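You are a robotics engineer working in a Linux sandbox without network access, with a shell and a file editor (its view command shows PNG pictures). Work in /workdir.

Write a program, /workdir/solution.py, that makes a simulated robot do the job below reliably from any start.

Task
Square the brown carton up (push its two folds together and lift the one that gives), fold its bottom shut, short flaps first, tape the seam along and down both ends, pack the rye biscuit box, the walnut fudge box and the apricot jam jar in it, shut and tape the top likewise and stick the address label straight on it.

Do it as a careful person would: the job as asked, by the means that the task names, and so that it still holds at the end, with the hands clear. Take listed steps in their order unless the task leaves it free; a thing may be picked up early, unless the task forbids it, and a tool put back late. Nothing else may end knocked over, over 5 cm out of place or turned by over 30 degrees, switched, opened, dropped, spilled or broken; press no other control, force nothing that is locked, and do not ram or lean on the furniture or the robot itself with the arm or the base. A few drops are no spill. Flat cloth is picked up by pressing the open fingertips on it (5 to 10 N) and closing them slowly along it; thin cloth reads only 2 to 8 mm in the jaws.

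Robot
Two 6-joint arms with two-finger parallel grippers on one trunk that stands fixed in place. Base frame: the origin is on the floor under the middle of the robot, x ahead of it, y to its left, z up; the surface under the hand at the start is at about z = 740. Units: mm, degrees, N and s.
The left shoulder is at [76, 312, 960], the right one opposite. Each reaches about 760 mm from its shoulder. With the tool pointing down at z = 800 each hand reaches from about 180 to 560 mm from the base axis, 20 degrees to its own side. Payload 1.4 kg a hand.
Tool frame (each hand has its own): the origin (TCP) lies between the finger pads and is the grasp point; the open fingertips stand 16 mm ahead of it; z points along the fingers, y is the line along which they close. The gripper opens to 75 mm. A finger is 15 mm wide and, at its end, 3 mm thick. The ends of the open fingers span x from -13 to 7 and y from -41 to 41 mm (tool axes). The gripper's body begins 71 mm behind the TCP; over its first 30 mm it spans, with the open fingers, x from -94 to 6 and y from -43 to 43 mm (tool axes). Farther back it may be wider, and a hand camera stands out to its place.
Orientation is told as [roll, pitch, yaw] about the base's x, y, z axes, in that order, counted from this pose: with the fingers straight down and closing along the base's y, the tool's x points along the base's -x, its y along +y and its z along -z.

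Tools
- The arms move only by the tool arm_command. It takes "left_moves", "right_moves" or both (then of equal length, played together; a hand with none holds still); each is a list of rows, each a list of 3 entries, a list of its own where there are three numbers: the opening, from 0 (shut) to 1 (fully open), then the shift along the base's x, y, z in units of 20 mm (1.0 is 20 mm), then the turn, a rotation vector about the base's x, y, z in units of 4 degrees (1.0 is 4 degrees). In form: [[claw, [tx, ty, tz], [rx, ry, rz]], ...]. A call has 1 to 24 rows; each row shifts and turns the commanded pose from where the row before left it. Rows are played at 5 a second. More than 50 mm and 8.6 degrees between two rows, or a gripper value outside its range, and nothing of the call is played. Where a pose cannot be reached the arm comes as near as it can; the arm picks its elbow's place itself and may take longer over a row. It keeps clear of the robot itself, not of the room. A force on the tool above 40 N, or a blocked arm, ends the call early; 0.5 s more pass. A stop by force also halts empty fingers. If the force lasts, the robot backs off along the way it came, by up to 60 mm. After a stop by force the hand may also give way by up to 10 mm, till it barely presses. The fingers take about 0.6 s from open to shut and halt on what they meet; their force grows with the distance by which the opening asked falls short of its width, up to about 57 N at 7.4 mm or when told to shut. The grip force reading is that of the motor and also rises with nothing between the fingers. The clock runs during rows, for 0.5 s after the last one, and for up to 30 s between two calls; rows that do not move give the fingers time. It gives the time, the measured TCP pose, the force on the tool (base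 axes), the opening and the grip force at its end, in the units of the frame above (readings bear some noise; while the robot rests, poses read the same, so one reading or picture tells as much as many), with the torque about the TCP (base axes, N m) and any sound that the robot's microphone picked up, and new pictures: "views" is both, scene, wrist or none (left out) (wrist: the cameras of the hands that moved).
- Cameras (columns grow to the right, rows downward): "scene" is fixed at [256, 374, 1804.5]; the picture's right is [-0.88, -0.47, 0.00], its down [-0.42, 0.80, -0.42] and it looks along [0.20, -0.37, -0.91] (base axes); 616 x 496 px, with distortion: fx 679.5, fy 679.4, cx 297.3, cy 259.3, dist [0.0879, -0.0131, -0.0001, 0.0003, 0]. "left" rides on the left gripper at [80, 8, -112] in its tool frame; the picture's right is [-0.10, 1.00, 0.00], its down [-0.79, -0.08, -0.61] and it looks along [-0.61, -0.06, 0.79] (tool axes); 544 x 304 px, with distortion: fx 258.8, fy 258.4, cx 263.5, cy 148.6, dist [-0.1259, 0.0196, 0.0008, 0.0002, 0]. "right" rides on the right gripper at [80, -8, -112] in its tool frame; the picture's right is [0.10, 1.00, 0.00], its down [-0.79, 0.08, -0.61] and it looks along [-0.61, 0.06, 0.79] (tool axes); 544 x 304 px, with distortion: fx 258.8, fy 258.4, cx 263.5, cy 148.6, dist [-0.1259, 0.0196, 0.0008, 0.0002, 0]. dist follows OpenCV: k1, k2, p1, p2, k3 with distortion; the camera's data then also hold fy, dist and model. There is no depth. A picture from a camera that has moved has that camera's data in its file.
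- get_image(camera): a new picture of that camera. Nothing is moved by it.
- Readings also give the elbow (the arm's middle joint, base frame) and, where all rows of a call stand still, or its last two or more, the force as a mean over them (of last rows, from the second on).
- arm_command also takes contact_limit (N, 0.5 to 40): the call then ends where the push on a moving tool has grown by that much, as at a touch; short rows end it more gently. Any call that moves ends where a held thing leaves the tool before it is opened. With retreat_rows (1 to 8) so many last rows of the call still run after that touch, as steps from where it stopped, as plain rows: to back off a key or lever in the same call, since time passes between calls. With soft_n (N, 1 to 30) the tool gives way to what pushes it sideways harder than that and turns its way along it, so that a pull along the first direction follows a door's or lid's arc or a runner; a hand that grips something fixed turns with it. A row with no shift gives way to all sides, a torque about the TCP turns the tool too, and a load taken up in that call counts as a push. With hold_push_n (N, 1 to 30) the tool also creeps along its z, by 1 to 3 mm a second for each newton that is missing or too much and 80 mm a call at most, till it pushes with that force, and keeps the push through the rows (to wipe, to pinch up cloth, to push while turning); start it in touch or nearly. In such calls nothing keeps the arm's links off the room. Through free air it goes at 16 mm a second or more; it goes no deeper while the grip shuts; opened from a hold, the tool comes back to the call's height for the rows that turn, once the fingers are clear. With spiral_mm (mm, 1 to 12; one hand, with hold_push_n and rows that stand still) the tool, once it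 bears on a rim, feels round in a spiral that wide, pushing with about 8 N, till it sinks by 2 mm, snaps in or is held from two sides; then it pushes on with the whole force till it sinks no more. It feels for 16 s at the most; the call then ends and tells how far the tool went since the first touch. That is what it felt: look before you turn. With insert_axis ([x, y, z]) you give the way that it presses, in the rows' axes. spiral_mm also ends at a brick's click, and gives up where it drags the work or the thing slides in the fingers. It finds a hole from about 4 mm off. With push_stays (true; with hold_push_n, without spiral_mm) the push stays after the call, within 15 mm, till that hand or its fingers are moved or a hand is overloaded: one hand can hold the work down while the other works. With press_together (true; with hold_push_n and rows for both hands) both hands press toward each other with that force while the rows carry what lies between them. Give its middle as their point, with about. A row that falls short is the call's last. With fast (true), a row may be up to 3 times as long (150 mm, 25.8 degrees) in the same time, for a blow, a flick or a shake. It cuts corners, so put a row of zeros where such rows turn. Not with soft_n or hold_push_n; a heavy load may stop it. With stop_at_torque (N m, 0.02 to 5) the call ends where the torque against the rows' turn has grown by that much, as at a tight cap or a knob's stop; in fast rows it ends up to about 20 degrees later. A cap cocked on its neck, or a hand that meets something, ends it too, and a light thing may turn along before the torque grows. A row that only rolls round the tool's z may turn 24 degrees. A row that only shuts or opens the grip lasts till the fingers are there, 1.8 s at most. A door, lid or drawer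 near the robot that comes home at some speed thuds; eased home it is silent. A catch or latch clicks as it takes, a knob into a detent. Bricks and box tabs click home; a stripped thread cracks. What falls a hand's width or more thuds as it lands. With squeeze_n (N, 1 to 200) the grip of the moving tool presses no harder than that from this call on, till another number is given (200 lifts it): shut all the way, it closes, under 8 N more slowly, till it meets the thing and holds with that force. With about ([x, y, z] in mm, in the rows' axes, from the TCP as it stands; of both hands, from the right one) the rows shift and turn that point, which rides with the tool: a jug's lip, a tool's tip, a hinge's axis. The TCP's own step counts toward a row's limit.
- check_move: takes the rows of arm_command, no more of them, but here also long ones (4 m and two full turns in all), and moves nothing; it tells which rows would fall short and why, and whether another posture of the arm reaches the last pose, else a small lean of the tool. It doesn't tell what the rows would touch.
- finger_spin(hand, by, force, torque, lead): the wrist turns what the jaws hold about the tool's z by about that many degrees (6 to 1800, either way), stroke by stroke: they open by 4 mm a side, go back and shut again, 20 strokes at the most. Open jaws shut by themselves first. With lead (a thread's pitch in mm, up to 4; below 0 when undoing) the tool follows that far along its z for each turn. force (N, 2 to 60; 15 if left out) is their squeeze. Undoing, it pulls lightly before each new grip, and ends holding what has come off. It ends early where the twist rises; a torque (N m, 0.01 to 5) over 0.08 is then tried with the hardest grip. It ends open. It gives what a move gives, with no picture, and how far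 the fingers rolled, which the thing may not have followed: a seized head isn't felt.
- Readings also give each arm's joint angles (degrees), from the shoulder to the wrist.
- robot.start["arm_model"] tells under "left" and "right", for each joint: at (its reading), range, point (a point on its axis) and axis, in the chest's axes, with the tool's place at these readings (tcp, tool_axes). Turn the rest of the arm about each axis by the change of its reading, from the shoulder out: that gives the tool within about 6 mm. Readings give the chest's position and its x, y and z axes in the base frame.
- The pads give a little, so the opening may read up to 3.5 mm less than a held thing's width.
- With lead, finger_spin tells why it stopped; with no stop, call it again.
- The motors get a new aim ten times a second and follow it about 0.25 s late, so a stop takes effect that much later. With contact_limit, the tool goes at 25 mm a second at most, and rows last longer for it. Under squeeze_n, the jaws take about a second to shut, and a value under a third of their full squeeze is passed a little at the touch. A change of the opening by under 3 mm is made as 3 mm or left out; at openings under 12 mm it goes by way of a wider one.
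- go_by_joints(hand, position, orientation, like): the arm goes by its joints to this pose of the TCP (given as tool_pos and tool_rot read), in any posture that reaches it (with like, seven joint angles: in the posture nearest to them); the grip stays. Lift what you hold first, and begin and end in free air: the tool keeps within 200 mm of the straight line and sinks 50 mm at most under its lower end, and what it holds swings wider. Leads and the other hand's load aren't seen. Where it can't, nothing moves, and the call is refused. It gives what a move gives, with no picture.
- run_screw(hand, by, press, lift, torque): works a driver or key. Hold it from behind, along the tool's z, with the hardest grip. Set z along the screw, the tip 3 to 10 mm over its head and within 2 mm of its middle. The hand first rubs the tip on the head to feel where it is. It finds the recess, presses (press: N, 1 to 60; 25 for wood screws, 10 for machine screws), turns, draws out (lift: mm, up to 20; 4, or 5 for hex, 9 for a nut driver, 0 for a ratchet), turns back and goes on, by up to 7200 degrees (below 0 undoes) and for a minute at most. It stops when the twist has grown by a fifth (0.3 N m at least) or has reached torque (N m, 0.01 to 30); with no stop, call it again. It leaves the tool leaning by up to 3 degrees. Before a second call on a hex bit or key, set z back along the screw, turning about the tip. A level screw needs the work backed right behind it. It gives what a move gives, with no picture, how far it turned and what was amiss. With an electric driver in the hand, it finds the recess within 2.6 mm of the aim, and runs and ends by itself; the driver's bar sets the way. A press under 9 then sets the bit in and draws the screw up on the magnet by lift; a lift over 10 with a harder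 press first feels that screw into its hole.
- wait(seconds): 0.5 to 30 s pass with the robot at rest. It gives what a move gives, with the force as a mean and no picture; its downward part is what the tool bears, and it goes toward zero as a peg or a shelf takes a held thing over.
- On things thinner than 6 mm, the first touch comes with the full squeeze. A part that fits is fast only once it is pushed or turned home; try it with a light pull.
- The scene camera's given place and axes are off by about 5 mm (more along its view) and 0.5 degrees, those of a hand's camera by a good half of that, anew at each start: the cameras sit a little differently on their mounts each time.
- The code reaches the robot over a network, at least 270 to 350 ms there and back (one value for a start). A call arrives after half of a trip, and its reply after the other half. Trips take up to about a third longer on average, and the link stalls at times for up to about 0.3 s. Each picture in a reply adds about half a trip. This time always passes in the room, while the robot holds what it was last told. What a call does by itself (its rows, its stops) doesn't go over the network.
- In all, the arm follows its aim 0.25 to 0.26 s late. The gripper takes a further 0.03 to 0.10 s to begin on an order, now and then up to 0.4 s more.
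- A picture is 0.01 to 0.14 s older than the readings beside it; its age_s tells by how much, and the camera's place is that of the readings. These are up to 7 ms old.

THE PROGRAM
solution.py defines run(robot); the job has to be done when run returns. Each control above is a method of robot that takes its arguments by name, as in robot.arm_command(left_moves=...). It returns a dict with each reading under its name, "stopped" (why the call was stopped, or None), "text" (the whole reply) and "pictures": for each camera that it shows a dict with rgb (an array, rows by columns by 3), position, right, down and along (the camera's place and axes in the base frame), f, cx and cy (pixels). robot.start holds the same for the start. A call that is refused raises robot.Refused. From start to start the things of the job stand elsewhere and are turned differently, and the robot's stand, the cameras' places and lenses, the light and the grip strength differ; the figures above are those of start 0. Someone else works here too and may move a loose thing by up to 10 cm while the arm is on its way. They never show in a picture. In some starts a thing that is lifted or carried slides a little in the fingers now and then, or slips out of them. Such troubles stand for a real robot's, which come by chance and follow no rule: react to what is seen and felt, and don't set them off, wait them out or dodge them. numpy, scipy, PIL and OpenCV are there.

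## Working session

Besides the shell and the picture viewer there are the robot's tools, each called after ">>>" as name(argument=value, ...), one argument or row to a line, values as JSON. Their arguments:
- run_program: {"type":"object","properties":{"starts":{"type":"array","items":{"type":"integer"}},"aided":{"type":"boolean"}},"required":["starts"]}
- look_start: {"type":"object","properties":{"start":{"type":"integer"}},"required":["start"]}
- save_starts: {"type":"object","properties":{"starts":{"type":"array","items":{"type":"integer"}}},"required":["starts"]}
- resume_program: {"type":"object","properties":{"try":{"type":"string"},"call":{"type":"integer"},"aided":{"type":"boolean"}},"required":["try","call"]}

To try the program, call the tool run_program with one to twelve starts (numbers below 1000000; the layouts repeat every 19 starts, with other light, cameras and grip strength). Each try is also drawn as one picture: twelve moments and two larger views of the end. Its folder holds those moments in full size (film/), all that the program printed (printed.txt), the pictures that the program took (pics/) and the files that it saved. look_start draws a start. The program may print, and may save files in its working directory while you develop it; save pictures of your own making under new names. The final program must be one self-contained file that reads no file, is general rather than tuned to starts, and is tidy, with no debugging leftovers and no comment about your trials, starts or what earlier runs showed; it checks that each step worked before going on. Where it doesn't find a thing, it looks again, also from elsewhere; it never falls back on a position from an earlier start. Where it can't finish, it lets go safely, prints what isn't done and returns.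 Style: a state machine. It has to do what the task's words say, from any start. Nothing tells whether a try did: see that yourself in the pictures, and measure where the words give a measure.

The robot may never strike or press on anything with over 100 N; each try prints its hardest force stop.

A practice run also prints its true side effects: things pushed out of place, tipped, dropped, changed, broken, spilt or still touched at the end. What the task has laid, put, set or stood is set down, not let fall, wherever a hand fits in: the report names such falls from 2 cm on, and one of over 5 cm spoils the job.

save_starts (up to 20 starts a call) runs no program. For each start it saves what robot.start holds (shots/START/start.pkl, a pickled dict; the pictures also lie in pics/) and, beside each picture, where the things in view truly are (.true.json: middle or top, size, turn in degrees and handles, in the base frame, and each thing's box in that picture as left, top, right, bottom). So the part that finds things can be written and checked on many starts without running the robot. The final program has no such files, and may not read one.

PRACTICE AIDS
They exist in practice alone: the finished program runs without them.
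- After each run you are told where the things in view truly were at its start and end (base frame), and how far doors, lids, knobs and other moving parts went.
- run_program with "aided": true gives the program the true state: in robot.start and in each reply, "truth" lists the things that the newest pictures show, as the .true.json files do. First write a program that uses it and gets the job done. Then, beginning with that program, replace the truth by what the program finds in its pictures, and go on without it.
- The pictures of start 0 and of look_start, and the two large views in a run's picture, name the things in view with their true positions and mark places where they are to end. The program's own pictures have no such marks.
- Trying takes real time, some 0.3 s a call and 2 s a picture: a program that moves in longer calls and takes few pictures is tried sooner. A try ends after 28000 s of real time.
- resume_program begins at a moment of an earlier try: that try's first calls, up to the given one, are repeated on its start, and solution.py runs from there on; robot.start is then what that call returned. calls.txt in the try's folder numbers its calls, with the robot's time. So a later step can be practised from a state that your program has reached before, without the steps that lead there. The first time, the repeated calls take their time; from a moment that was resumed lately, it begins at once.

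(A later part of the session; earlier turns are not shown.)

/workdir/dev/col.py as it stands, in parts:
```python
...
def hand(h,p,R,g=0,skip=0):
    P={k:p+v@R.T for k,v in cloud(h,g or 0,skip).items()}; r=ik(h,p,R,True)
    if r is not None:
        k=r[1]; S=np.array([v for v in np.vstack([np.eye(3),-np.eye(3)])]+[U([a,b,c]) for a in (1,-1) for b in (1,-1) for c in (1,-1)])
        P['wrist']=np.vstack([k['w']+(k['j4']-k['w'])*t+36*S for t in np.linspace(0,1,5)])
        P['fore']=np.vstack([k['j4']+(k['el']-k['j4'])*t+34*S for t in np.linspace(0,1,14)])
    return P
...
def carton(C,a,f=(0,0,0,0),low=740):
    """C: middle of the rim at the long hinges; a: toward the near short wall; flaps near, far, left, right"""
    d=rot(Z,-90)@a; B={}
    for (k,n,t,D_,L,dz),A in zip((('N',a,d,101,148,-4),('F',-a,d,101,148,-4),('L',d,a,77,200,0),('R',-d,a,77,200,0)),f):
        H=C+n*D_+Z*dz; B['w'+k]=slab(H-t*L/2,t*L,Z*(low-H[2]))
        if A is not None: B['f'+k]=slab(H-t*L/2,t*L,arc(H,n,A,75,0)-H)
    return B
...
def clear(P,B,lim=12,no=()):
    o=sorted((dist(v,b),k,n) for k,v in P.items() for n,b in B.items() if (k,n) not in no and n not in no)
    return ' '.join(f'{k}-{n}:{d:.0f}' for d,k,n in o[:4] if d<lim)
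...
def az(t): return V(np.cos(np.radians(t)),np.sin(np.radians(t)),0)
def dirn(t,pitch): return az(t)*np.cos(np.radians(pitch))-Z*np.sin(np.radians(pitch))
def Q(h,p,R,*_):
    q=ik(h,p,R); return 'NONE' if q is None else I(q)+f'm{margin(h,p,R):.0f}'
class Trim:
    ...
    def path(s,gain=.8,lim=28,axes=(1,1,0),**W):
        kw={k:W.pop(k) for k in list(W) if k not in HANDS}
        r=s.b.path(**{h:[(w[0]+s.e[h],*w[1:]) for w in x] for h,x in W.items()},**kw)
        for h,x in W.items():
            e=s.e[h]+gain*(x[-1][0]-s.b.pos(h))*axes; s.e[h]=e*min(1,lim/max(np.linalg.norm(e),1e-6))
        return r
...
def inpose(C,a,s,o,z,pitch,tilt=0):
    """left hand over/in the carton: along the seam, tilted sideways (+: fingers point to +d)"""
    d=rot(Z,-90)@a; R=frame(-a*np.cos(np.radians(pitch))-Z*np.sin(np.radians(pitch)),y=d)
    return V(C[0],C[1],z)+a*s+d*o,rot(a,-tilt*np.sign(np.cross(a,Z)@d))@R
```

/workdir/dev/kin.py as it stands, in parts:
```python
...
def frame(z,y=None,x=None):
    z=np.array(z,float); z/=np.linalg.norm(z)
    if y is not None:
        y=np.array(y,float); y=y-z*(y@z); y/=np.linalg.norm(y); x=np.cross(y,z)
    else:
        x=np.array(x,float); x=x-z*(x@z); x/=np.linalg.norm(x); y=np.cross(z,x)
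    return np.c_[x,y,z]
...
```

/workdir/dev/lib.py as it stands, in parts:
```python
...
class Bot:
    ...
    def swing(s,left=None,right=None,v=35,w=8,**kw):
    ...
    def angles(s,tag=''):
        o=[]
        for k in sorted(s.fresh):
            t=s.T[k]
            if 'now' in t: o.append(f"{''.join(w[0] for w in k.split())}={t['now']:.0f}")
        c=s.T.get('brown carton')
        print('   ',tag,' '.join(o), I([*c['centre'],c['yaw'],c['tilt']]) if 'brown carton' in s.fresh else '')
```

```bash
cd /workdir/dev; cat kin.py lib.py
```

```text
import numpy as np
from scipy.spatial.transform import Rotation as Rot
R0=np.diag([-1.,1,-1])
SIDE={'left':1,'right':-1}
LIM=np.array([[-148,173],[-88,118],[2,175],[-88,88],[2,178],[-118,118]],float)
def rot(axis,deg):
    a=np.array(axis,float); return Rot.from_rotvec(a/np.linalg.norm(a)*np.radians(deg)).as_matrix()
X,Y,Z=np.eye(3)
def rpy(r,p,y): return Rot.from_euler('xyz',[r,p,y],degrees=True).as_matrix()@R0
def to_rpy(R): return Rot.from_matrix(R@R0.T).as_euler('xyz',degrees=True)
def frame(z,y=None,x=None):
    z=np.array(z,float); z/=np.linalg.norm(z)
    if y is not None:
        y=np.array(y,float); y=y-z*(y@z); y/=np.linalg.norm(y); x=np.cross(y,z)
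    else:
        x=np.array(x,float); x=x-z*(x@z); x/=np.linalg.norm(x); y=np.cross(z,x)
    return np.c_[x,y,z]
FORE=np.hypot(245,60); FA=np.degrees(np.arctan2(60,245))
def ik(hand,p,R,pts=False):
    """six joint readings, or None"""
    s=SIDE[hand]; w=np.array(p,float)-166.3*R[:,2]-44*R[:,0]-[60,300*s,960]
    a=np.degrees(np.arctan2(w[1],w[0])); Rl=rot(Z,-a)@R; z=Rl[:,2]
    yaw=np.degrees(np.arcsin(np.clip(z[1],-1,1))); pit=np.degrees(np.arctan2(-z[2],z[0]))
    Q=(rot(Y,pit)@rot(Z,yaw)).T@Rl
    roll=np.degrees(np.arctan2(Q[2,1],Q[1,1]))
    r=np.hypot(w[0],w[1])-20-74*np.cos(np.radians(pit)); h=w[2]+74*np.sin(np.radians(pit))
    d=np.hypot(r,h)
    if d>264+FORE or d<20: return None
    A=np.degrees(np.arccos((264**2+d*d-FORE**2)/(2*264*d))); B=np.degrees(np.arccos((264**2+FORE**2-d*d)/(2*264*FORE)))
    q2=90-np.degrees(np.arctan2(h,r))-A
    fp=q2+90-B+FA
    q3=90+fp-q2; q4=pit-fp
    q=np.array([-s*a,q2,q3,q4,90+s*yaw,-s*roll])
    if pts:
        u=rot(Z,a)@X; b=np.array([60,300*s,960.])
        e=b+u*(20+264*np.sin(np.radians(q2)))+Z*264*np.cos(np.radians(q2))
        return q,dict(sh=b+20*u,el=e,j4=b+u*(20+r)+Z*h,w=b+w)
    return q
def margin(hand,p,R):
    q=ik(hand,p,R)
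    if q is None: return -99
    return float(np.min(np.minimum(q-LIM[:,0],LIM[:,1]-q)))
def fk(hand,q):
    """TCP, tool axes, Jacobian (mm per rad; rad per rad)"""
    s=SIDE[hand]; o=np.array([60,300*s,960.]); ax=[];pt=[]
    R=rot(Z,-s*q[0]); ax.append(-s*Z); pt.append(o)
    o=o+R@[20,0,0]; ax.append(R@Y); pt.append(o); R=R@rot(Y,q[1])
    o=o+R@[0,0,264]; ax.append(R@Y); pt.append(o); R=R@rot(Y,q[2]-90)
    o=o+R@[245,0,60]; ax.append(R@Y); pt.append(o); R=R@rot(Y,q[3])
    o=o+R@[74,0,0]; ax.append(s*R@Z); pt.append(o); R=R@rot(Z,s*(q[4]-90))
    ax.append(-s*R@X); pt.append(o); R=R@rot(X,-s*q[5])
    R=R@np.array([[0,0,1.],[0,1,0],[-1,0,0]]); p=o+R@[44,0,166.3]
    return p,R,np.array([np.r_[np.cross(a,p-c),a] for a,c in zip(ax,pt)]).T
KP=np.array([300,280,300,15,14,11.])
def loaded(hand,p,R,F,at=None):
    """command that leaves the tool at p,R while it pushes with F (N) at the point at"""
    q=ik(hand,p,R); J=fk(hand,q)[2]; F=np.array(F,float)
    T=np.zeros(3) if at is None else np.cross(np.array(at)-p,F)
    tau=(J[:3].T@F+J[3:].T@T)/1000
    return fk(hand,q+np.degrees(tau/KP))[:2]
if __name__=='__main__':
    np.set_printoptions(precision=1,suppress=True)
    for h,p,r in (('right',[378.1,-429.1,893.8],(10,20.2,30)),('left',[325.0, 526.2, 957.2],(-20,-10,40))):
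        a=fk(h,ik(h,p,rpy(*r))); print(a[0],to_rpy(a[1]))
import numpy as np, pickle, json, warnings; warnings.simplefilter("ignore")
from kin import *
np.set_printoptions(precision=1,suppress=True,linewidth=200)
HANDS=('left','right')
def rv(R): return np.degrees(Rot.from_matrix(R).as_rotvec())
def rm(v): return Rot.from_rotvec(np.radians(v)).as_matrix()
def I(v): return '('+','.join(str(int(round(x))) for x in v)+')'
def V(*a): return np.array(a,float)
class Bot:
    def __init__(s,robot):
        s.r=robot; s.last=robot.start; s.n=0; s.verb=70; s.strict=True; s.T={}; s.grip={}; s.cmd={}; s.pics={}
        s.take(robot.start)
        for h in HANDS: s.sync(h); s.grip[h]=1. if s.last[h+'_finger_gap']>70 else 0.
        s.S={}
        try: s.cmd,s.grip,s.S,T=pickle.load(open(s.key(),'rb')); s.T={**T,**s.T}; print('state restored')
        except Exception: pass
    def key(s): return '/workdir/st/%.1f_%s_%s.pkl'%(s.last['time_s'],I(s.pos('left')),I(s.pos('right')))
    def keep(s): pickle.dump((s.cmd,s.grip,s.S,s.T),open(s.key(),'wb'))
    def take(s,r):
        if 'left_tool_pos' in r: s.last=r
        for t in r.get('truth') or []: s.T[t['name'].replace('brown carton ','')]=t
        s.fresh={t['name'].replace('brown carton ','') for t in r.get('truth') or []}
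        s.pics.update(r.get('pictures') or {})
        return r
    def pos(s,h): return V(*s.last[h+'_tool_pos'])
    def ori(s,h): return rpy(*s.last[h+'_tool_rot'])
    def F(s,h): return V(*s.last[h+'_ft_force'])
    def gap(s,h): return s.last[h+'_finger_gap']
    def sync(s,h): s.cmd[h]=(s.pos(h),s.ori(h))
    def show(s,tag='',hands=HANDS):
        o=f'[{s.n}] {tag}'
        for h in ([hands] if isinstance(hands,str) else hands): o+=f' |{h[0]} {I(s.pos(h))} e{I(s.pos(h)-s.cmd[h][0])} F{I(s.F(h))} g{s.gap(h):.0f}'
        print(o)
    def rows(s,tr,**kw):
        """tr: hand -> list of (p,R,grip)"""
        n=max(len(v) for v in tr.values()); r=None
        if hasattr(s,'guard'): s.guard(tr)
        for i in range(0,n,24):
            a={}
            for h,v in tr.items():
                v=v+[v[-1]]*(n-len(v)); rows=[]; p,R=s.cmd[h]
                for q,Q,g in v[i:i+24]:
                    rows.append([float(g),((q-p)/20).tolist(),(rv(Q@R.T)/4).tolist()]); p,R=q,Q
                    m=margin(h,q,Q)
                    if m<0: print('  LIMIT',h,q,to_rpy(Q),ik(h,q,Q)); raise SystemExit
                a[h+'_moves']=rows; s.cmd[h]=(p,R); s.grip[h]=g
            r=s.take(s.r.arm_command(**a,**kw)); s.n+=1
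            s.log(tr)
            odd=[l for l in r['text'].split('\n') if not l.startswith(('time_s','left_','right_','chest')) and 'joints allow' not in l and not l.startswith('stops so far')]
            if odd or r['stopped']: print(f'  [{s.n}] note',[l[:s.verb] for l in odd])
            if r['stopped']:
                for h in tr: s.sync(h)
                if s.strict and 'contact_limit' not in kw and 'stop_at_torque' not in kw:
                    s.keep(); s.show('STOP '+str(r['stopped'])[:150]); s.img(); raise SystemExit
                s.keep(); break
            for h in tr:
                if any(l.startswith(h+' hand out of reach') for l in odd): s.sync(h)
            s.keep()
        return r
    def log(s,tr):
        with open('log.jsonl','a') as f:
            for h in HANDS:
                f.write(json.dumps(dict(n=s.n,h=h,moved=h in tr,stopped=bool(s.last['stopped']),cp=s.cmd[h][0].tolist(),cr=to_rpy(s.cmd[h][1]).tolist(),p=s.last[h+'_tool_pos'],r=s.last[h+'_tool_rot'],q=s.last[h+'_joint angles'],F=s.last[h+'_ft_force'],T=s.last[h+'_wrist_torque']))+'\n')
    def go(s,left=None,right=None,v=30,w=7,hold=0,**kw):
        return s.path(left=[left] if left is not None else None,right=[right] if right is not None else None,v=v,w=w,hold=hold,**kw)
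    def path(s,left=None,right=None,v=30,w=7,hold=0,**kw):
        """waypoints (p,R[,grip]); None keeps"""
        W={h:x for h,x in (('left',left),('right',right)) if x is not None}
        cur={h:(*s.cmd[h],s.grip[h]) for h in W}; tr={h:[] for h in W}
        for k in range(max(len(x) for x in W.values())):
            nx={}
            for h in W:
                t=tuple(W[h][min(k,len(W[h])-1)])+(None,None)
                nx[h]=tuple(cur[h][j] if t[j] is None else (np.array(t[j],float) if j<2 else t[j]) for j in range(3))
            n=max(1,*[int(np.ceil(max(np.linalg.norm(nx[h][0]-cur[h][0])/v,np.linalg.norm(rv(nx[h][1]@cur[h][1].T))/w)-1e-6)) for h in W])
            for h in W:
                d=rv(nx[h][1]@cur[h][1].T)
                for i in range(1,n+1): tr[h].append((cur[h][0]+(nx[h][0]-cur[h][0])*i/n,rm(d*i/n)@cur[h][1],nx[h][2]))
            cur=nx
        for h in W: tr[h]+=[tr[h][-1]]*hold
        return s.rows(tr,**kw)
    def swing(s,left=None,right=None,v=35,w=8,**kw):
        W={h:x for h,x in (('left',left),('right',right)) if x is not None}
        q={h:(ik(h,*s.cmd[h]),ik(h,*W[h][:2])) for h in W}
        for h in W:
            if margin(h,*W[h][:2])<0: print('swing LIMIT',h,q[h][1]); raise SystemExit
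        n=1
        while True:
            tr={h:[fk(h,a+(c-a)*i/n)[:2] for i in range(n+1)] for h,(a,c) in q.items()}
            k=max(max(np.linalg.norm(B[0]-A[0])/v,np.linalg.norm(rv(B[1]@A[1].T))/w) for h in W for A,B in zip(tr[h],tr[h][1:]))
            if k<=1: break
            n=max(n+1,int(n*k))
        return s.rows({h:[(*x,W[h][2] if len(W[h])>2 else s.grip[h]) for x in tr[h][1:]] for h in W},**kw)
    def mv(s,h,p=None,R=None,g=None,**kw): return s.go(**{h:(p,R,g)},**kw)
    def by(s,h,d,**kw): return s.mv(h,s.cmd[h][0]+d,**kw)
    def jaw(s,h,g,**kw): return s.mv(h,g=g,hold=2,**kw)
    def img(s,c='scene'):
        r=s.take(s.r.get_image(camera=c)); s.n+=1; return r['pictures'][c]
    def wait(s,t): r=s.take(s.r.wait(seconds=t)); s.n+=1; s.keep(); return r
    def joints(s,h,p,R,**kw):
        r=s.take(s.r.go_by_joints(hand=h,position=[float(x) for x in p],orientation=to_rpy(R).tolist(),**kw)); s.n+=1; s.cmd[h]=(np.array(p,float),R); return r
    def angles(s,tag=''):
        o=[]
        for k in sorted(s.fresh):
            t=s.T[k]
            if 'now' in t: o.append(f"{''.join(w[0] for w in k.split())}={t['now']:.0f}")
        c=s.T.get('brown carton')
        print('   ',tag,' '.join(o), I([*c['centre'],c['yaw'],c['tilt']]) if 'brown carton' in s.fresh else '')
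```

```bash
cd /workdir/dev; cat gun.py flap.py srch.py pinch.py col.py cam.py lay.py p.py sheet.py
```

```text
from lib import *
D=rpy(0,0,0)
def G(t,al):
    a=np.radians(al); gx=-t*np.sin(a)-Z*np.cos(a); gz=np.cross(Z,t); return np.c_[gx,np.cross(gz,gx),gz]
def tool(t,P,al): g=G(t,al); return P+g@V(-175,33.5,-5),g@rot(Z,180)@D
def lookat(h,eye,target,roll=0):
    """tool pose that puts the hand camera at eye looking at target"""
    s=SIDE[h]; cp=V(80,8*s,-112); al=V(-.61,-.06*s,.79); al/=np.linalg.norm(al); rt=V(-.1*s,1,0); rt-=al*(rt@al); rt/=np.linalg.norm(rt); C=np.c_[rt,np.cross(al,rt),al]
    d=V(*target)-eye; d/=np.linalg.norm(d); best=None
    for r in range(0,360,10):
        x=np.cross(d,Z+.01); x=rot(d,r)@x/np.linalg.norm(x); R=np.c_[x,np.cross(d,x),d]@C.T; p=eye-R@cp
        m=min(margin(h,p,R),15)+ (p[2]-eye[2])*.05
        if best is None or m>best[0]: best=(m,p,R)
    return best[1:]
def pics(run='last',n=6,cols=2,scale=1.0):
    import glob
    from sheet import sheet
    run=sorted(glob.glob('/workdir/runs/*'))[-1] if run=='last' else glob.glob(f'/workdir/runs/{run}*')[0]
    sheet(sorted(glob.glob(run+'/pics/*.png'))[-n:],'/workdir/v/a.png',cols,scale)
from gun import *
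def U(v): v=np.array(v,float); return v/np.linalg.norm(v)
def lean(v):
    """tool pointing down, leaned so that it points along v"""
    v=U(v); a=np.cross(-Z,v); n=np.linalg.norm(a)
    return D if n<1e-9 else rot(a,np.degrees(np.arctan2(n,-v[2])))@D
def tip(t,R,g=None): return (t-16*R[:,2],R,g)
def arc(H,n,a,r,off=4):
    a=np.radians(a); return H+r*(Z*np.cos(a)-n*np.sin(a))+off*(n*np.cos(a)+Z*np.sin(a))
def fork(n,ln,cam):
    """fingers lean outward (n) by ln, closing axis along the hinge; cam=+1: camera outward"""
    a=np.radians(ln); z=-Z*np.cos(a)-n*np.sin(a); return frame(z,x=cam*(n*np.cos(a)-Z*np.sin(a)))
from flap import *
def vik(hand,p,R):
    """vectorised ik: p (...,3), R (...,3,3) -> q (...,6), margin"""
    s=SIDE[hand]; z=R[...,2]; w=p-166.3*z-44*R[...,0]-[60,300*s,960]
    a=np.arctan2(w[...,1],w[...,0]); u=np.stack([np.cos(a),np.sin(a),0*a],-1); v=np.stack([-np.sin(a),np.cos(a),0*a],-1)
    yaw=np.arcsin(np.clip((z*v).sum(-1),-1,1)); pit=np.arctan2(-z[...,2]+0*a,(z*u).sum(-1))
    e=u*np.cos(pit)[...,None]-Z*np.sin(pit)[...,None]; up=u*np.sin(pit)[...,None]+Z*np.cos(pit)[...,None]
    side=v*np.cos(yaw)[...,None]-e*np.sin(yaw)[...,None]
    roll=np.arctan2((R[...,1]*up).sum(-1),(R[...,1]*side).sum(-1))
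    r=np.hypot(w[...,0],w[...,1])-20-74*np.cos(pit); h=w[...,2]+74*np.sin(pit); d=np.maximum(np.hypot(r,h),20)
    A=np.degrees(np.arccos(np.clip((264**2+d*d-FORE**2)/(528*d),-1,1))); B=np.degrees(np.arccos(np.clip((264**2+FORE**2-d*d)/(528*FORE),-1,1)))
    q2=90-np.degrees(np.arctan2(h,r))-A; fp=q2+90-B+FA
    q=np.stack([-s*np.degrees(a),q2,90+fp-q2,np.degrees(pit)-fp,90+s*np.degrees(yaw),-s*np.degrees(roll)],-1)
    m=np.minimum(np.minimum(q-LIM[:,0],LIM[:,1]-q).min(-1),(264+FORE-d)*.6)
    return q,m
def oris(maxtilt=80,step=10,rolls=range(0,360,15)):
    out=[]
    for t in range(0,maxtilt+1,step):
        n=max(1,int(round(360*np.sin(np.radians(t))/step)))
        for k in range(n):
            a=2*np.pi*k/n; L=lean(-Z*np.cos(np.radians(t))+np.sin(np.radians(t))*V(np.cos(a),np.sin(a),0))
            out+=[L@rot(Z,r) for r in rolls]
    return np.array(out)
O=oris()
def best(h,tips,want,extra=None,mm=8,back=16):
    """one orientation for all tip points, z nearest to want"""
    m=np.min([vik(h,t-back*O[:,:,2],O)[1] for t in tips],0)
    c=np.degrees(np.arccos(np.clip(O[:,:,2]@U(want),-1,1)))+10*np.maximum(mm-m,0)-.2*np.minimum(m,30)
    if extra is not None: c=c+extra(O)
    i=np.argmin(c); return O[i]
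if __name__=='__main__':
    R=rpy(20,-30,40); print(ik('right',V(400,-100,900),R),vik('right',V(400,-100,900),R))
    H={'left':V(310,57,918),'right':V(453,-88,918)}; N={'left':V(-.52,.85,0),'right':V(.52,-.85,0)}
    for h in HANDS:
        for A in ([0,30],[30,60],[60,90],[90,125]):
            T=[arc(H[h],N[h],a,58) for a in A]+([arc(H[h],N[h],0,58,30)] if A[0]==0 else []); R=best(h,T,-Z-N[h]*.5); print(h,A,R[:,2]*100,to_rpy(R),ik(h,T[0]-16*R[:,2],R))
def box(b,end='bottom'):
    """centre of the rim, long axis toward the left wall, skew (from truth)"""
    T=b.T; c=T['brown carton']; y=np.radians(c['yaw']); lw=[T[k]['now'] for k in ('left wall','right wall') if k in b.fresh]+[180-T[k]['now'] for k in ('back wall',) if k in b.fresh]
    th=lw[0] if lw else 90; a=-V(np.cos(y),np.sin(y),0); s=1 if end=='bottom' else -1
    d=rot(Z,-s*(180-th))@a
    C=V(*c['centre'])+76*d; C[2]+=53
    return C,a,th
def plough(H,n,a,pitch=12,ln=-12,off=-10):
    """pose that presses the flap (hinge H, outward n) to angle a with the sloped side of the fingers"""
    t=np.cross(Z,n); t=t*np.sign(t[0]+1e-9)
    R=rot(np.cross(t,Z),pitch)@fork(n,np.interp(a,[50,90],[ln,ln/3]),1)
    back=np.interp(a,[30,65],[28,0]); r=np.interp(a,[55,90,120],[75,62,60])
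    e=arc(H,n,a,r,0)+Z*np.interp(a,[60,100],[off,0])-n*0
    return e-R@V(-13-back*.75+np.interp(a,[60,90],[0,8]),0,16-back*.66),R,0
def plough(H,n,a,pitch=12,ln=-12,back=24,off=-9,t=None):
    """pose that presses the flap (hinge H, outward n) to angle a with the sloped side of the fingers"""
    t=np.cross(Z,n); t=t*np.sign(t[0]+1e-9)
    R=rot(np.cross(t,Z),pitch)@fork(n,np.interp(a,[57,100],[ln,0]),1)
    if a<=57: return arc(H,n,a,75,0)+Z*off-R@V(-13-back*.75,0,16-back*.66),R,0
    return arc(H,n,a,75-back,0)+Z*off-R@V(-13,0,16),R,0
def plough(H,n,a,pitch=15,ln=-26,back=18,off=-8,t=None):
    """pose that presses the flap (hinge H, outward n) to angle a with the sloped side of the fingers"""
    t=np.cross(Z,n); t=t*np.sign(t[0]+1e-9); a1=47-ln
    R=rot(np.cross(t,Z),np.interp(a,[60,110],[pitch,8]))@fork(n,np.interp(a,[a1,110],[ln,-4]),1)
    if a<=a1: return arc(H,n,a,75,0)+Z*off-R@V(-13-back*.75,0,16-back*.66),R,0
    return arc(H,n,a,75-back,0)+Z*off-R@V(-13,0,16),R,0
from gun import *
def hold(H,az,a,sg,r=52):
    d=rot(Z,az)@X; u=-d*np.cos(np.radians(a))+Z*np.sin(np.radians(a))
    return H+u*r,frame(-u,x=sg*np.cross(Z,d))
if __name__=='__main__':
  for sg in (1,-1):
    for H,az,a,r in ((V(298,-139,893),0,45,100),(V(298,-139,893),0,45,52),(V(298,-139,893),0,60,52),(V(360,-100,893),0,35,100),(V(360,-100,893),0,35,52),(V(330,-100,1000),0,70,52),(V(330,-100,1000),60,70,52),(V(380,-80,977),60,70,52),(V(440,25,921),60,75,52),(V(440,25,921),60,90,52)):
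        print(sg,H,az,a,r,ik('right',*hold(H,az,a,sg,r)))
from srch import *
from scipy.spatial import cKDTree
def cloud(h,g,skip=0):
    P={}; f=[]
    for z in np.r_[16:-72:-5.8]:
        if 16-z<skip: continue
        x0=np.interp(-z,[-16,42,65],[-13,-80,-94]); th=3+(16-z)*.27
        for x in np.linspace(x0,7,max(2,int((7-x0)/8))):
            for s in (1,-1): f+=[(x,s*g*37.5,z),(x,s*(g*37.5+th),z)]
    P['finger']=np.array(f)
    P['body']=np.array([(x,y,z) for x in np.linspace(-94,6,11) for y in np.linspace(-45,45,11) for z in (-71,-88)]+[(x,y,z) for x in (-90,-75) for y in (-20,0,20) for z in (-100,-115)])
    P['neck']=np.array([(-44+32*np.cos(a),32*np.sin(a),z) for a in np.arange(0,6.28,.4) for z in range(-96,-205,-12)])
    s=SIDE[h]
    P['stalk']=np.array([(x,8*s+a,-112+c) for x in range(-10,75,8) for a in (-5,5) for c in (-5,5)])
    P['cam']=np.array([(80+a,8*s+b,-112+c) for a in (-15,0,15) for b in (-12,0,12) for c in (-15,0,15)])
    return P
def hand(h,p,R,g=0,skip=0):
    P={k:p+v@R.T for k,v in cloud(h,g or 0,skip).items()}; r=ik(h,p,R,True)
    if r is not None:
        k=r[1]; S=np.array([v for v in np.vstack([np.eye(3),-np.eye(3)])]+[U([a,b,c]) for a in (1,-1) for b in (1,-1) for c in (1,-1)])
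        P['wrist']=np.vstack([k['w']+(k['j4']-k['w'])*t+36*S for t in np.linspace(0,1,5)])
        P['fore']=np.vstack([k['j4']+(k['el']-k['j4'])*t+34*S for t in np.linspace(0,1,14)])
    return P
def slab(o,u,v,th=3.5):
    """plate with corner o and edges u, v"""
    return o+u/2+v/2,np.c_[U(u),U(v),U(np.cross(u,v))],V(np.linalg.norm(u)/2,np.linalg.norm(v)/2,th/2)
def carton(C,a,f=(0,0,0,0),low=740):
    """C: middle of the rim at the long hinges; a: toward the near short wall; flaps near, far, left, right"""
    d=rot(Z,-90)@a; B={}
    for (k,n,t,D_,L,dz),A in zip((('N',a,d,101,148,-4),('F',-a,d,101,148,-4),('L',d,a,77,200,0),('R',-d,a,77,200,0)),f):
        H=C+n*D_+Z*dz; B['w'+k]=slab(H-t*L/2,t*L,Z*(low-H[2]))
        if A is not None: B['f'+k]=slab(H-t*L/2,t*L,arc(H,n,A,75,0)-H)
    return B
def dist(P,b):
    d=np.abs((P-b[0])@b[1])-b[2]; return (np.linalg.norm(np.maximum(d,0),axis=1)+np.minimum(d.max(1),0)).min()
def clear(P,B,lim=12,no=()):
    o=sorted((dist(v,b),k,n) for k,v in P.items() for n,b in B.items() if (k,n) not in no and n not in no)
    return ' '.join(f'{k}-{n}:{d:.0f}' for d,k,n in o[:4] if d<lim)
def apart(A,B):
    o=min((cKDTree(v).query(w)[0].min(),k,n) for k,v in A.items() for n,w in B.items()); return f'{o[1]}/{o[2]}:{o[0]:.0f}'
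def az(t): return V(np.cos(np.radians(t)),np.sin(np.radians(t)),0)
def dirn(t,pitch): return az(t)*np.cos(np.radians(pitch))-Z*np.sin(np.radians(pitch))
def Q(h,p,R,*_):
    q=ik(h,p,R); return 'NONE' if q is None else I(q)+f'm{margin(h,p,R):.0f}'
class Trim:
    """follows paths with the joints' give made up for"""
    def __init__(s,b): s.b=b; s.e={h:np.zeros(3) for h in HANDS}
    def path(s,gain=.8,lim=28,axes=(1,1,0),**W):
        kw={k:W.pop(k) for k in list(W) if k not in HANDS}
        r=s.b.path(**{h:[(w[0]+s.e[h],*w[1:]) for w in x] for h,x in W.items()},**kw)
        for h,x in W.items():
            e=s.e[h]+gain*(x[-1][0]-s.b.pos(h))*axes; s.e[h]=e*min(1,lim/max(np.linalg.norm(e),1e-6))
        return r
def where(b):
    b.img(); b.angles(); C,a,th=box(b); return C,a,rot(Z,-90)@a,np.degrees(np.arctan2(a[1],a[0]))

def guard(b,tr):
    n=max(len(v) for v in tr.values()); w=(1e9,)
    for i in list(range(0,n,2))+[n-1]:
        H={h:np.vstack(list(hand(h,*(tr[h][min(i,len(tr[h])-1)] if h in tr else (*b.cmd[h],b.grip[h]))).values()))[::2] for h in HANDS}
        w=min(w,(cKDTree(H['left']).query(H['right'],distance_upper_bound=40)[0].min(),i))
    if w[0]<22: print(f'  [{b.n+1}] hands {w[0]:.0f} apart in row {w[1]}/{n}')
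    if w[0]<4: raise SystemExit
Bot.guard=guard
def roller(b):
    """true roller centre and gun axes"""
    g=b.T['red tape gun']; Rg=b.ori('right')@D.T@rot(Z,180).T; c=V(*g['centre']); u=U(V(*g['handles'][0])-c); w=U(Rg@V(-94,-17,0)); n=np.cross(w,u)
    Rg=rm(np.degrees(n))@Rg; return c+Rg@V(141.5,-50.5,0),Rg
def strained(h,p,R,loads):
    q=ik(h,p,R); J=fk(h,q)[2]
    F=sum(f for f,_ in loads); T=sum(np.cross(at-p,f) for f,at in loads)
    return fk(h,q+np.degrees((J[:3].T@F+J[3:].T@T)/1000/KP))[:2]
class Gun:
    def __init__(s,b,C,a):
        s.b=b; s.C=C; s.a=a; s.d=rot(Z,-90)@a; s.M=np.c_[a,s.d,Z]; s.e=b.S.get('ge',np.zeros(3)); s.dR=b.S.get('gR',np.eye(3))
    def pose(s,x,z,al,fa=0,fz=0,o=0):
        P=s.C+s.a*x+Z*z+s.d*o; g=G(s.a,al); p,R=tool(s.a,P,al)
        p,R=strained('right',p,R,[(s.a*fa+Z*fz,P),(4.5*Z,P+g@V(-120,45,0))])
        return P+s.e+s.dR@(p-P),s.dR@R,0
    def st(s,tag=''):
        b=s.b; b.img(); o,Rg=roller(b); al=np.degrees(np.arctan2(-Rg[:,0]@s.a,-Rg[2,0]))
        print(b.n,tag,I((o-s.C)@s.M),'al %.0f'%al,I(rv(Rg@G(s.a,al).T)@s.M),'F',I(b.F('right')@s.M),I(b.F('left')@s.M),'box',I((box(b)[0]-s.C)@s.M) if 'brown carton' in b.fresh else ''); return o,Rg
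    def learn(s,x,z,al,n=2):
        for k in range(n):
            s.b.go(right=s.pose(x,z,al),v=15); o,Rg=s.st('learn')
            s.e=s.e+s.C+s.a*x+Z*z-o; s.dR=G(s.a,al)@Rg.T@s.dR; s.b.S.update(ge=s.e,gR=s.dR)
    def run(s,W,**kw):
        for w in W: s.b.go(right=s.pose(*w),**{'v':7,'w':3,**kw}); s.st(str(w))
def forkR(G0,d,th,off,F,phi=30,W=0):
    y=rot(d,th)@np.cross(Z,d); z=d*np.cos(np.radians(phi))+np.cross(y,d)*np.sin(np.radians(phi)); R=frame(z,y=y)
    t=G0-d*(79+off); p=t-R@V(-13,0,16)
    return (*strained('right',p,R,[(d*F+Z*W,t)]),1)
def forkL(G0,d,off,F,W=0):
    a=np.cross(Z,d); R=frame(-d*.66-Z*.48-a*.58,y=d+Z*-.6); t=G0+d*(79+off); p=t-R@V(7,-3,16)
    return (*strained('left',p,R,[(-d*F+Z*W,t)]),0)
def corner(R,n,g=0):
    """the fingertip corner that leads along n (tool axes)"""
    m=R.T@n; return V(7 if m[0]>0 else -13,(3+37.5*g)*np.sign(m[1]),16)
def pivot(G0,d,off,F,W=0):
    a=np.cross(Z,d); o={}
    for h,n,R in (('left',-d,frame(-d*.66-Z*.48-a*.58,y=d+Z*-.6)),('right',d,frame(d*.8-Z*.5+a*.3,y=a))):
        t=G0-n*(79+off); o[h]=(*strained(h,t-R@corner(R,n),R,[(n*F+Z*W,t)]),0)
    return o
def inpose(C,a,s,o,z,pitch,tilt=0):
    """left hand over/in the carton: along the seam, tilted sideways (+: fingers point to +d)"""
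    d=rot(Z,-90)@a; R=frame(-a*np.cos(np.radians(pitch))-Z*np.sin(np.radians(pitch)),y=d)
    return V(C[0],C[1],z)+a*s+d*o,rot(a,-tilt*np.sign(np.cross(a,Z)@d))@R
import numpy as np, cv2, json
from PIL import Image
class Cam:
    def __init__(s,d,rgb=None):
        s.p=np.array(d['position'],float); s.R=np.c_[d['right'],d['down'],d['along']].astype(float)
        s.K=np.array([[d['f'],0,d['cx']],[0,d.get('fy',d['f']),d['cy']],[0,0,1.]]); s.D=np.array(d.get('dist',[0]*5),float)
        s.rgb=d['rgb'] if rgb is None else rgb
    @staticmethod
    def load(f): return Cam(json.load(open(f.replace('.png','.json'))),np.array(Image.open(f).convert('RGB')))
    def proj(s,P):
        P=np.asarray(P,float); c=(P-s.p)@s.R; zz=np.maximum(c[...,2],1e-3); x=c[...,0]/zz; y=c[...,1]/zz; r=np.minimum(x*x+y*y,3); k1,k2,p1,p2,k3=s.D
        return np.stack([(x*k+2*p1*x*y+p2*(r+2*x*x))*s.K[0,0]+s.K[0,2],(y*k+2*p2*x*y+p1*(r+2*y*y))*s.K[1,1]+s.K[1,2]],-1)
    def ray(s,uv):
        uv=np.asarray(uv,float); n=cv2.undistortPointsIter(uv.reshape(-1,1,2),s.K,s.D,None,None,(3,30,1e-7)).reshape(-1,2)
        d=np.c_[n,np.ones(len(n))]@s.R.T; return (d/np.linalg.norm(d,axis=1,keepdims=True)).reshape(uv.shape[:-1]+(3,))
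    def at(s,uv,z):
        d=s.ray(uv); return s.p+d*((z-s.p[2])/d[...,2])[...,None]
    def plan(s,z,x0,x1,y0,y1,k=1.):
        xs=np.arange(x1,x0,-1/k); ys=np.arange(y1,y0,-1/k)
        P=np.stack([*np.meshgrid(xs,ys,indexing='ij'),np.full((len(xs),len(ys)),z)],-1); uv=s.proj(P).astype(np.float32)
        return cv2.remap(s.rgb,uv[...,0],uv[...,1],cv2.INTER_CUBIC)
def grid(im,x0,x1,y0,y1,k,step=20):
    im=im.copy(); o=im.copy()
    for x in range(int(np.ceil(x0/step)*step),int(x1),step):
        r=int((x1-x)*k); cv2.line(o,(0,r),(im.shape[1],r),(0,255,255),1); cv2.putText(im,str(x),(2,r-2),0,.35,(255,255,0)); cv2.putText(o,str(x),(2,r-2),0,.35,(255,255,0))
    for y in range(int(np.ceil(y0/step)*step),int(y1),step):
        c=int((y1-y)*k); cv2.line(o,(c,0),(c,im.shape[0]),(0,255,255),1); cv2.putText(im,str(y),(c+2,10),0,.35,(255,255,0)); cv2.putText(o,str(y),(c+2,10),0,.35,(255,255,0))
    return cv2.addWeighted(im,.75,o,.25,0)
import json,glob,numpy as np
def truth(n):
    T={}
    for f in sorted(glob.glob(f'/workdir/shots/{n}/pics/*.true.json')):
        for t in json.load(open(f))['things']: T.setdefault(t['name'].replace('brown carton ',''),t)
    return T
if __name__=='__main__':
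  for n in range(19):
    T=truth(n); o=f'{n:2d}'
    for k in ('brown carton','rye biscuit box','walnut fudge box','apricot jam jar','label feeder','red tape gun'):
        t=T.get(k); o+=' | '+(f"{t['centre'][0]:.0f},{t['centre'][1]:.0f},{t['yaw']:.0f}" if t else '-')
    o+=' | '+str([ (k[:7],[round(x) for x in t['centre'][:2]],t['yaw']) for k,t in T.items() if 'leaf' in k or 'board' in k or 'guide' in k])
    print(o)
import sys; from gun import pics
pics('last',int(sys.argv[1]),int(sys.argv[2]),float(sys.argv[3]))
import sys,glob,os
from PIL import Image,ImageDraw
def sheet(files,out,cols=3,scale=1.0,crop=None):
    ims=[Image.open(f).convert('RGB') for f in files]
    if crop: ims=[i.crop(crop) for i in ims]
    ims=[i.resize((int(i.width*scale),int(i.height*scale)),Image.LANCZOS) for i in ims]
    w=max(i.width for i in ims)
    rows=[ims[i:i+cols] for i in range(0,len(ims),cols)]
    W=Image.new('RGB',(w*min(cols,len(ims)),sum(max(i.height for i in r) for r in rows))); y=0;k=0
    for r in rows:
        for j,i in enumerate(r):
            W.paste(i,(j*w,y)); ImageDraw.Draw(W).text((j*w+3,y+3),os.path.basename(files[k]),fill=(255,255,0)); k+=1
        y+=max(i.height for i in r)
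    W.save(out)
if __name__=='__main__':
    # sheet.py run pattern cols scale [crop]
    run=sys.argv[1]
    run=sorted(glob.glob('/workdir/runs/*'))[-1] if run=='last' else glob.glob(f'/workdir/runs/{run}*')[0]
    fs=[]
    for p in sys.argv[2].split(','): fs+=sorted(glob.glob(f'{run}/pics/{p}.png') if '/' not in p else glob.glob(f'{run}/{p}.png'))
    sheet(fs,'/workdir/v/a.png',int(sys.argv[3]),float(sys.argv[4]),tuple(map(int,sys.argv[5].split(','))) if len(sys.argv)>5 else None)
    print(run,len(fs))
```

```bash
cd /workdir; cat > solution.py <<'E'
import sys; sys.path.insert(0,'/workdir/dev')
from col import *
def run(robot):
    b=Bot(robot); b.verb=200
    b.go(left=(b.cmd['left'][0]+V(0,100,40),None),right=(b.cmd['right'][0]+V(0,-100,40),None))
    b.swing(left=(V(330,480,960),D,1),right=(V(330,-330,1000),D,1))
    b.img(); b.angles()
    for k,t in b.T.items(): print(k,{a:c for a,c in t.items() if a not in('name','box')})
    b.img('left')
E
tail -3 runs/068_start7/calls.txt
```

```text
286 457.4 s get_image
287 459.8 s arm_command
288 460.2 s get_image
```

>>> resume_program(
  try="068_start7",
  call=287,
  aided=true,
)

```text
start 7: the program ran to its end; ended at 466 s after 4 calls; force stops 0; side effects: none; picture: runs/069_start7/film.png
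truly, at the start (base frame, mm): brown carton middle [359.0, 25.0, 742.0], turned -90.0 degrees; rye biscuit box middle [400.0, 240.0, 760.0], turned -90.0 degrees; brown carton inside top [312.0, 25.0, 818.0], turned -90.0 degrees; walnut fudge box middle [305.0, 212.0, 758.0], turned -80.0 degrees; apricot jam jar middle [495.0, 230.0, 765.0], turned -90.0 degrees; address label middle [485.0, -320.0, 815.0], turned -90.0 degrees; brown carton back wall middle [359.0, -125.0, 751.0], turned to 178.0 degrees (shut 90.0, open 0.0); brown carton back bottom flap middle [268.0, -125.0, 751.0], turned to 0.0 degrees (shut 90.0, open 0.0); brown carton back top flap middle [451.0, -125.0, 751.0], turned to 0.0 degrees (shut 90.0, open 0.0); brown carton front bottom flap middle [268.0, 25.0, 742.0], turned to 0.0 degrees (shut 90.0, open 0.0); brown carton left wall middle [359.0, 50.0, 748.0], turned to 2.0 degrees (shut 90.0, open 0.0); brown carton left bottom flap middle [272.0, 50.0, 748.0], turned to 0.0 degrees (shut 90.0, open 0.0); brown carton left top flap middle [447.0, 50.0, 748.0], turned to 0.0 degrees (shut 90.0, open 0.0); brown carton front top flap middle [451.0, 25.0, 742.0], turned to 0.0 degrees (shut 90.0, open 0.0); label feeder middle [515.0, -320.0, 777.0], turned -90.0 degrees; red tape gun middle [386.0, -455.0, 769.0], turned 0.0 degrees
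truly, at the end (base frame, mm): brown carton middle [391.0, -57.0, 796.0], turned 151.0 degrees; rye biscuit box middle [400.0, 240.0, 760.0], turned -90.0 degrees; brown carton inside top [429.0, 10.0, 748.0], turned 151.0 degrees; walnut fudge box middle [304.0, 214.0, 758.0], turned -80.0 degrees; apricot jam jar middle [495.0, 230.0, 765.0], turned -90.0 degrees; address label middle [485.0, -320.0, 815.0], turned -90.0 degrees; red tape gun middle [421.0, -490.0, 769.0], turned 54.0 degrees; label feeder middle [515.0, -320.0, 777.0], turned -90.0 degrees; brown carton front top flap middle [394.0, -53.0, 887.0], turned to 7.1 degrees (shut 90.0, open 0.0); brown carton left top flap middle [520.0, -40.0, 883.0], turned to 1.3 degrees (shut 90.0, open 0.0); brown carton left wall middle [521.0, -41.0, 795.0], turned to 92.4 degrees (shut 90.0, open 0.0); brown carton right top flap middle [343.0, 58.0, 883.0], turned to 0.0 degrees (shut 90.0, open 0.0); brown carton front bottom flap middle [410.0, -24.0, 742.0], turned to 89.7 degrees (shut 90.0, open 0.0); brown carton left bottom flap middle [488.0, -22.0, 746.0], turned to 89.7 degrees (shut 90.0, open 0.0); brown carton back top flap middle [472.0, 73.0, 886.0], turned to 1.1 degrees (shut 90.0, open 0.0); brown carton right wall middle [343.0, 58.0, 795.0], turned to 92.4 degrees (shut 90.0, open 0.0)
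truly, parts that move: brown carton back wall turns from 90 (shut) to 0 (open) degrees: 178 at the start, 87.6 to 178 on the way, 87.6 at the end; brown carton back bottom flap turns from 90 (shut) to 0 (open) degrees: 0 at the start, 0 to 90.3 on the way, 90 at the end; brown carton back top flap turns from 90 (shut) to 0 (open) degrees: 0 at the start, 0 to 1.2 on the way, 1.1 at the end; brown carton front bottom flap turns from 90 (shut) to 0 (open) degrees: 0 at the start, 0 to 89.7 on the way, 89.7 at the end; brown carton left wall turns from 90 (shut) to 0 (open) degrees: 2 at the start, 2 to 92.4 on the way, 92.4 at the end; brown carton left bottom flap turns from 90 (shut) to 0 (open) degrees: 0 at the start, 0 to 90 on the way, 89.7 at the end; brown carton left top flap turns from 90 (shut) to 0 (open) degrees: 0 at the start, 0 to 1.4 on the way, 1.3 at the end; brown carton front top flap turns from 90 (shut) to 0 (open) degrees: 0 at the start, 0 to 7.1 on the way, 7.1 at the end
re': [485.0, -320.0, 815.0], 'size': [70.0, 105.0, 0.0], 'yaw': -90.0, 'tilt': 0, 'foot_top_z': [814.0, 816.0]}
back top flap {'centre': [472.0, 73.0, 886.0], 'handles': [[472.0, 73.0, 916.0]], 'moves': 'turns', 'axis': [0.87, -0.49, 0.0], 'pivot': [472.0, 74.0, 848.0], 'now': 1.1, 'shut_open': [90.0, 0.0]}
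back wall {'centre': [472.0, 74.0, 795.0], 'moves': 'turns', 'axis': [0.0, 0.0, -1.0], 'pivot': [384.0, 121.0, 795.0], 'now': 87.6, 'shut_open': [90.0, 0.0]}
left top flap {'centre': [520.0, -40.0, 883.0], 'handles': [[520.0, -40.0, 912.0]], 'moves': 'turns', 'axis': [-0.52, -0.85, 0.01], 'pivot': [521.0, -41.0, 845.0], 'now': 1.3, 'shut_open': [90.0, 0.0]}
right wall {'centre': [343.0, 58.0, 795.0], 'moves': 'turns', 'axis': [0.0, 0.0, -1.0], 'pivot': [305.0, -7.0, 796.0], 'now': 92.4, 'shut_open': [90.0, 0.0]}
front bottom flap {'centre': [410.0, -24.0, 742.0], 'handles': [[453.0, -14.0, 742.0]], 'moves': 'turns', 'axis': [0.87, -0.49, 0.0], 'pivot': [391.0, -58.0, 743.0], 'now': 89.7, 'shut_open': [90.0, 0.0]}
left wall {'centre': [521.0, -41.0, 795.0], 'moves': 'turns', 'axis': [0.0, 0.0, -1.0], 'pivot': [558.0, 23.0, 795.0], 'now': 92.4, 'shut_open': [90.0, 0.0]}
back bottom flap {'centre': [453.0, 40.0, 742.0], 'handles': [[410.0, 30.0, 742.0]], 'moves': 'turns', 'axis': [-0.87, 0.49, 0.0], 'pivot': [472.0, 73.0, 742.0], 'now': 90.0, 'shut_open': [90.0, 0.0]}
right bottom flap {'centre': [375.0, 38.0, 746.0], 'handles': [[388.0, 1.0, 746.0]], 'moves': 'turns', 'axis': [-0.52, -0.85, 0.01], 'pivot': [343.0, 57.0, 746.0], 'now': 89.7, 'shut_open': [90.0, 0.0]}
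left bottom flap {'centre': [488.0, -22.0, 746.0], 'handles': [[475.0, 14.0, 746.0]], 'moves': 'turns', 'axis': [0.52, 0.85, -0.01], 'pivot': [521.0, -42.0, 746.0], 'now': 89.7, 'shut_open': [90.0, 0.0]}
label feeder {'centre': [515.0, -320.0, 777.0], 'size': [120.0, 118.0, 75.0], 'yaw': -90.0, 'tilt': 0, 'foot_top_z': [740.0, 815.0]}
red tape gun {'centre': [421.0, -490.0, 769.0], 'size': [307.0, 125.0, 58.0], 'yaw': 54.0, 'tilt': 0, 'foot_top_z': [740.0, 798.0], 'handles': [[380.0, -576.0, 769.0]]}
front top flap {'centre': [394.0, -53.0, 887.0], 'handles': [[396.0, -49.0, 916.0]], 'moves': 'turns', 'axis': [-0.87, 0.49, 0.0], 'pivot': [392.0, -57.0, 849.0], 'now': 7.1, 'shut_open': [90.0, 0.0]}
right top flap {'centre': [343.0, 58.0, 883.0], 'handles': [[343.0, 58.0, 912.0]], 'moves': 'turns', 'axis': [0.52, 0.85, -0.01], 'pivot': [343.0, 58.0, 845.0], 'now': 0.0, 'shut_open': [90.0, 0.0]}
```

```bash
cd /workdir; python3 dev/p.py 2 2 1.3
```

```text
(no output)
```

View /workdir/v/a.png

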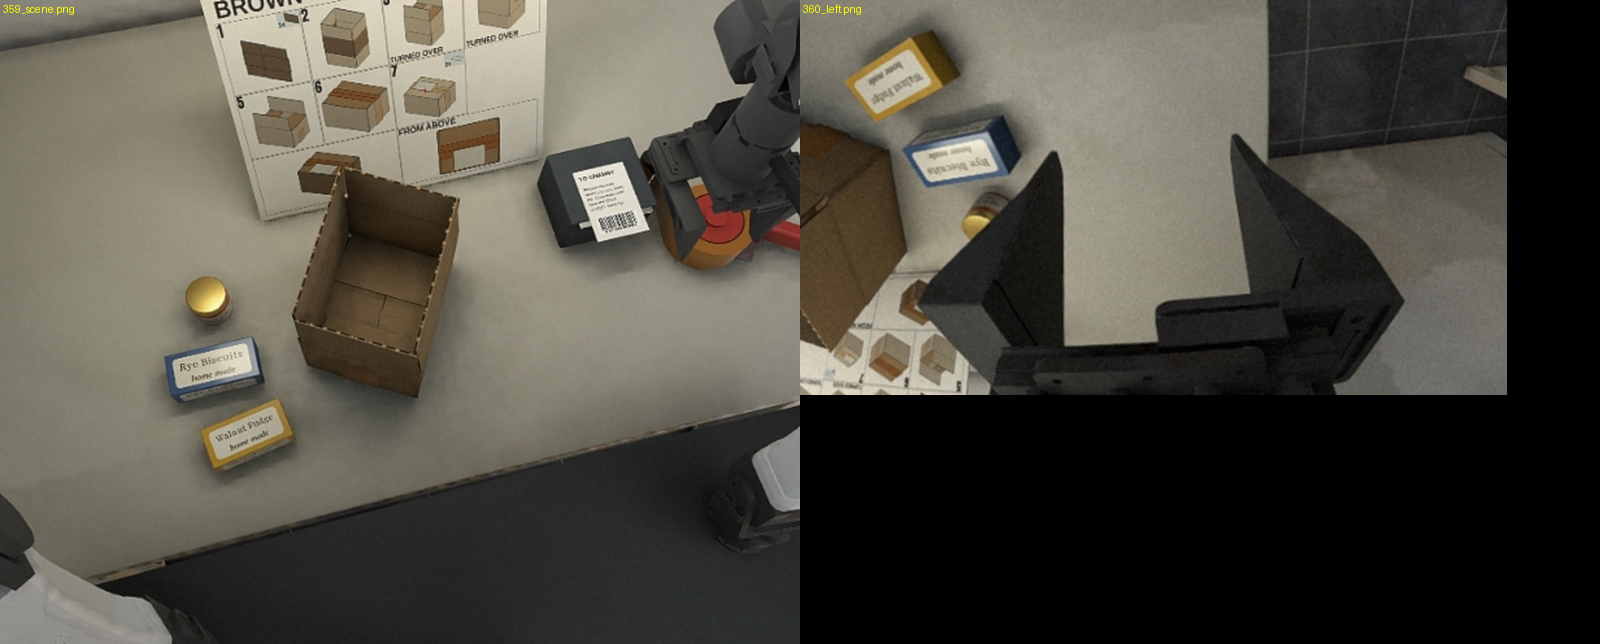

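```bash
cd /workdir/dev; cat >> col.py <<'E'
def pickpose(c,t,pitch,back,z):
    """left hand pointing along azimuth t, on a thing at c, 'back' mm past its middle"""
    return V(c[0],c[1],z)+az(t)*back,frame(dirn(t,pitch),y=az(t+90))
E
cat > t.py <<'E'
from col import *
C=V(432,9,848); a=az(151); B=carton(C,a)
for nm,c,yaw,L in (('rye',(400,240),-90,115),('fudge',(304,214),-80,105)):
    for t in (yaw,yaw+180):
      for pit in (80,):
        p,R=pickpose(c,t,pit,L/2-17,770); print(nm,t,Q('left',p,R),clear(hand('left',p,R,1),B,40),Q('left',p+Z*200,R))
for t in (-30,0,30):
    p,R=pickpose((495,230),t,55,0,772); print('jar',t,Q('left',p,R),clear(hand('left',p,R,1),B,40))
for o,tl in ((32,12),(-32,-12)):
  for s,z,pit,k in ((-5,990,70,0),(-5,950,76,0),(-8,900,80,.3),(-12,860,80,.6),(-18,820,80,1),(-20,780,80,1)):
    p,R=inpose(C,a,s,o*k,z,pit,tl*k); print(o,s,z,Q('left',p,R),clear(hand('left',p,R,.75),B,25))
for s,z,pit,k in ((-30,970,55,0),(-40,900,55,.3),(-52,860,55,.6),(-62,820,55,1),(-62,780,55,1)):
    p,R=inpose(C,a,s,0,z,pit,0); print(o,s,z,Q('left',p,R),clear(hand('left',p,R,.75),B,25))
E
python3 t.py
```

```text
rye -90 (19,33,112,32,81,-71)m47 body-fL:-1 body-fN:1 body-wL:7 finger-fN:11 (19,18,85,74,81,-71)m14
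rye 90 (1,31,116,34,100,91)m27 cam-fL:39 (1,15,89,76,100,91)m12
fudge -80 (28,21,132,21,82,-51)m43 finger-wN:-1 finger-fL:1 body-fN:1 finger-wL:1 (28,1,104,68,82,-51)m20
fudge 100 (9,15,141,27,99,109)m9  (9,-6,112,78,99,109)m9
jar -30 (6,35,115,-2,77,-20)m60 
jar 0 (11,34,117,-5,96,9)m58 
jar 30 (15,37,110,7,114,39)m64 cam-wL:30 cam-wN:30 cam-fL:36 cam-fN:37
32 -5 990 (38,42,45,74,93,9)m14 
32 -5 950 (38,48,43,76,92,9)m12 
32 -8 900 (38,53,44,73,95,8)m15 
32 -12 860 (38,55,51,65,99,8)m23 finger-fF:11 finger-fL:12 cam-fN:19 body-fF:22
32 -18 820 (38,58,54,59,103,7)m29 finger-fF:-0 body-fF:1 finger-fL:4 cam-fN:4
32 -20 780 (38,62,57,53,103,7)m35 finger-fF:-1 body-fF:-1 finger-wF:0 cam-fN:4
-32 -5 990 (38,42,45,74,93,9)m14 
-32 -5 950 (38,48,43,76,92,9)m12 
-32 -8 900 (37,53,46,71,88,9)m17 
-32 -12 860 (37,53,54,62,84,9)m26 finger-fF:11 finger-fR:12 cam-fN:17 body-fF:22
-32 -18 820 (37,57,57,54,80,10)m34 finger-fF:-0 body-fF:1 cam-fN:3 finger-fR:4
-32 -20 780 (37,60,60,48,80,10)m40 finger-fF:-1 body-fF:-1 finger-wF:0 cam-fN:4
-32 -30 970 (39,29,74,42,96,8)m46 
-32 -40 900 (38,33,84,28,95,8)m60 cam-fN:8
-32 -52 860 (38,39,84,22,95,8)m66 cam-fN:1 finger-fF:11 finger-fL:21 finger-fR:21
-32 -62 820 (38,44,85,17,95,7)m71 finger-fF:-1 finger-wF:10 cam-fN:11 body-fF:12
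-32 -62 780 (38,49,87,10,95,7)m69 finger-fF:-1 finger-wF:0 body-fF:1 cam-wN:11
```

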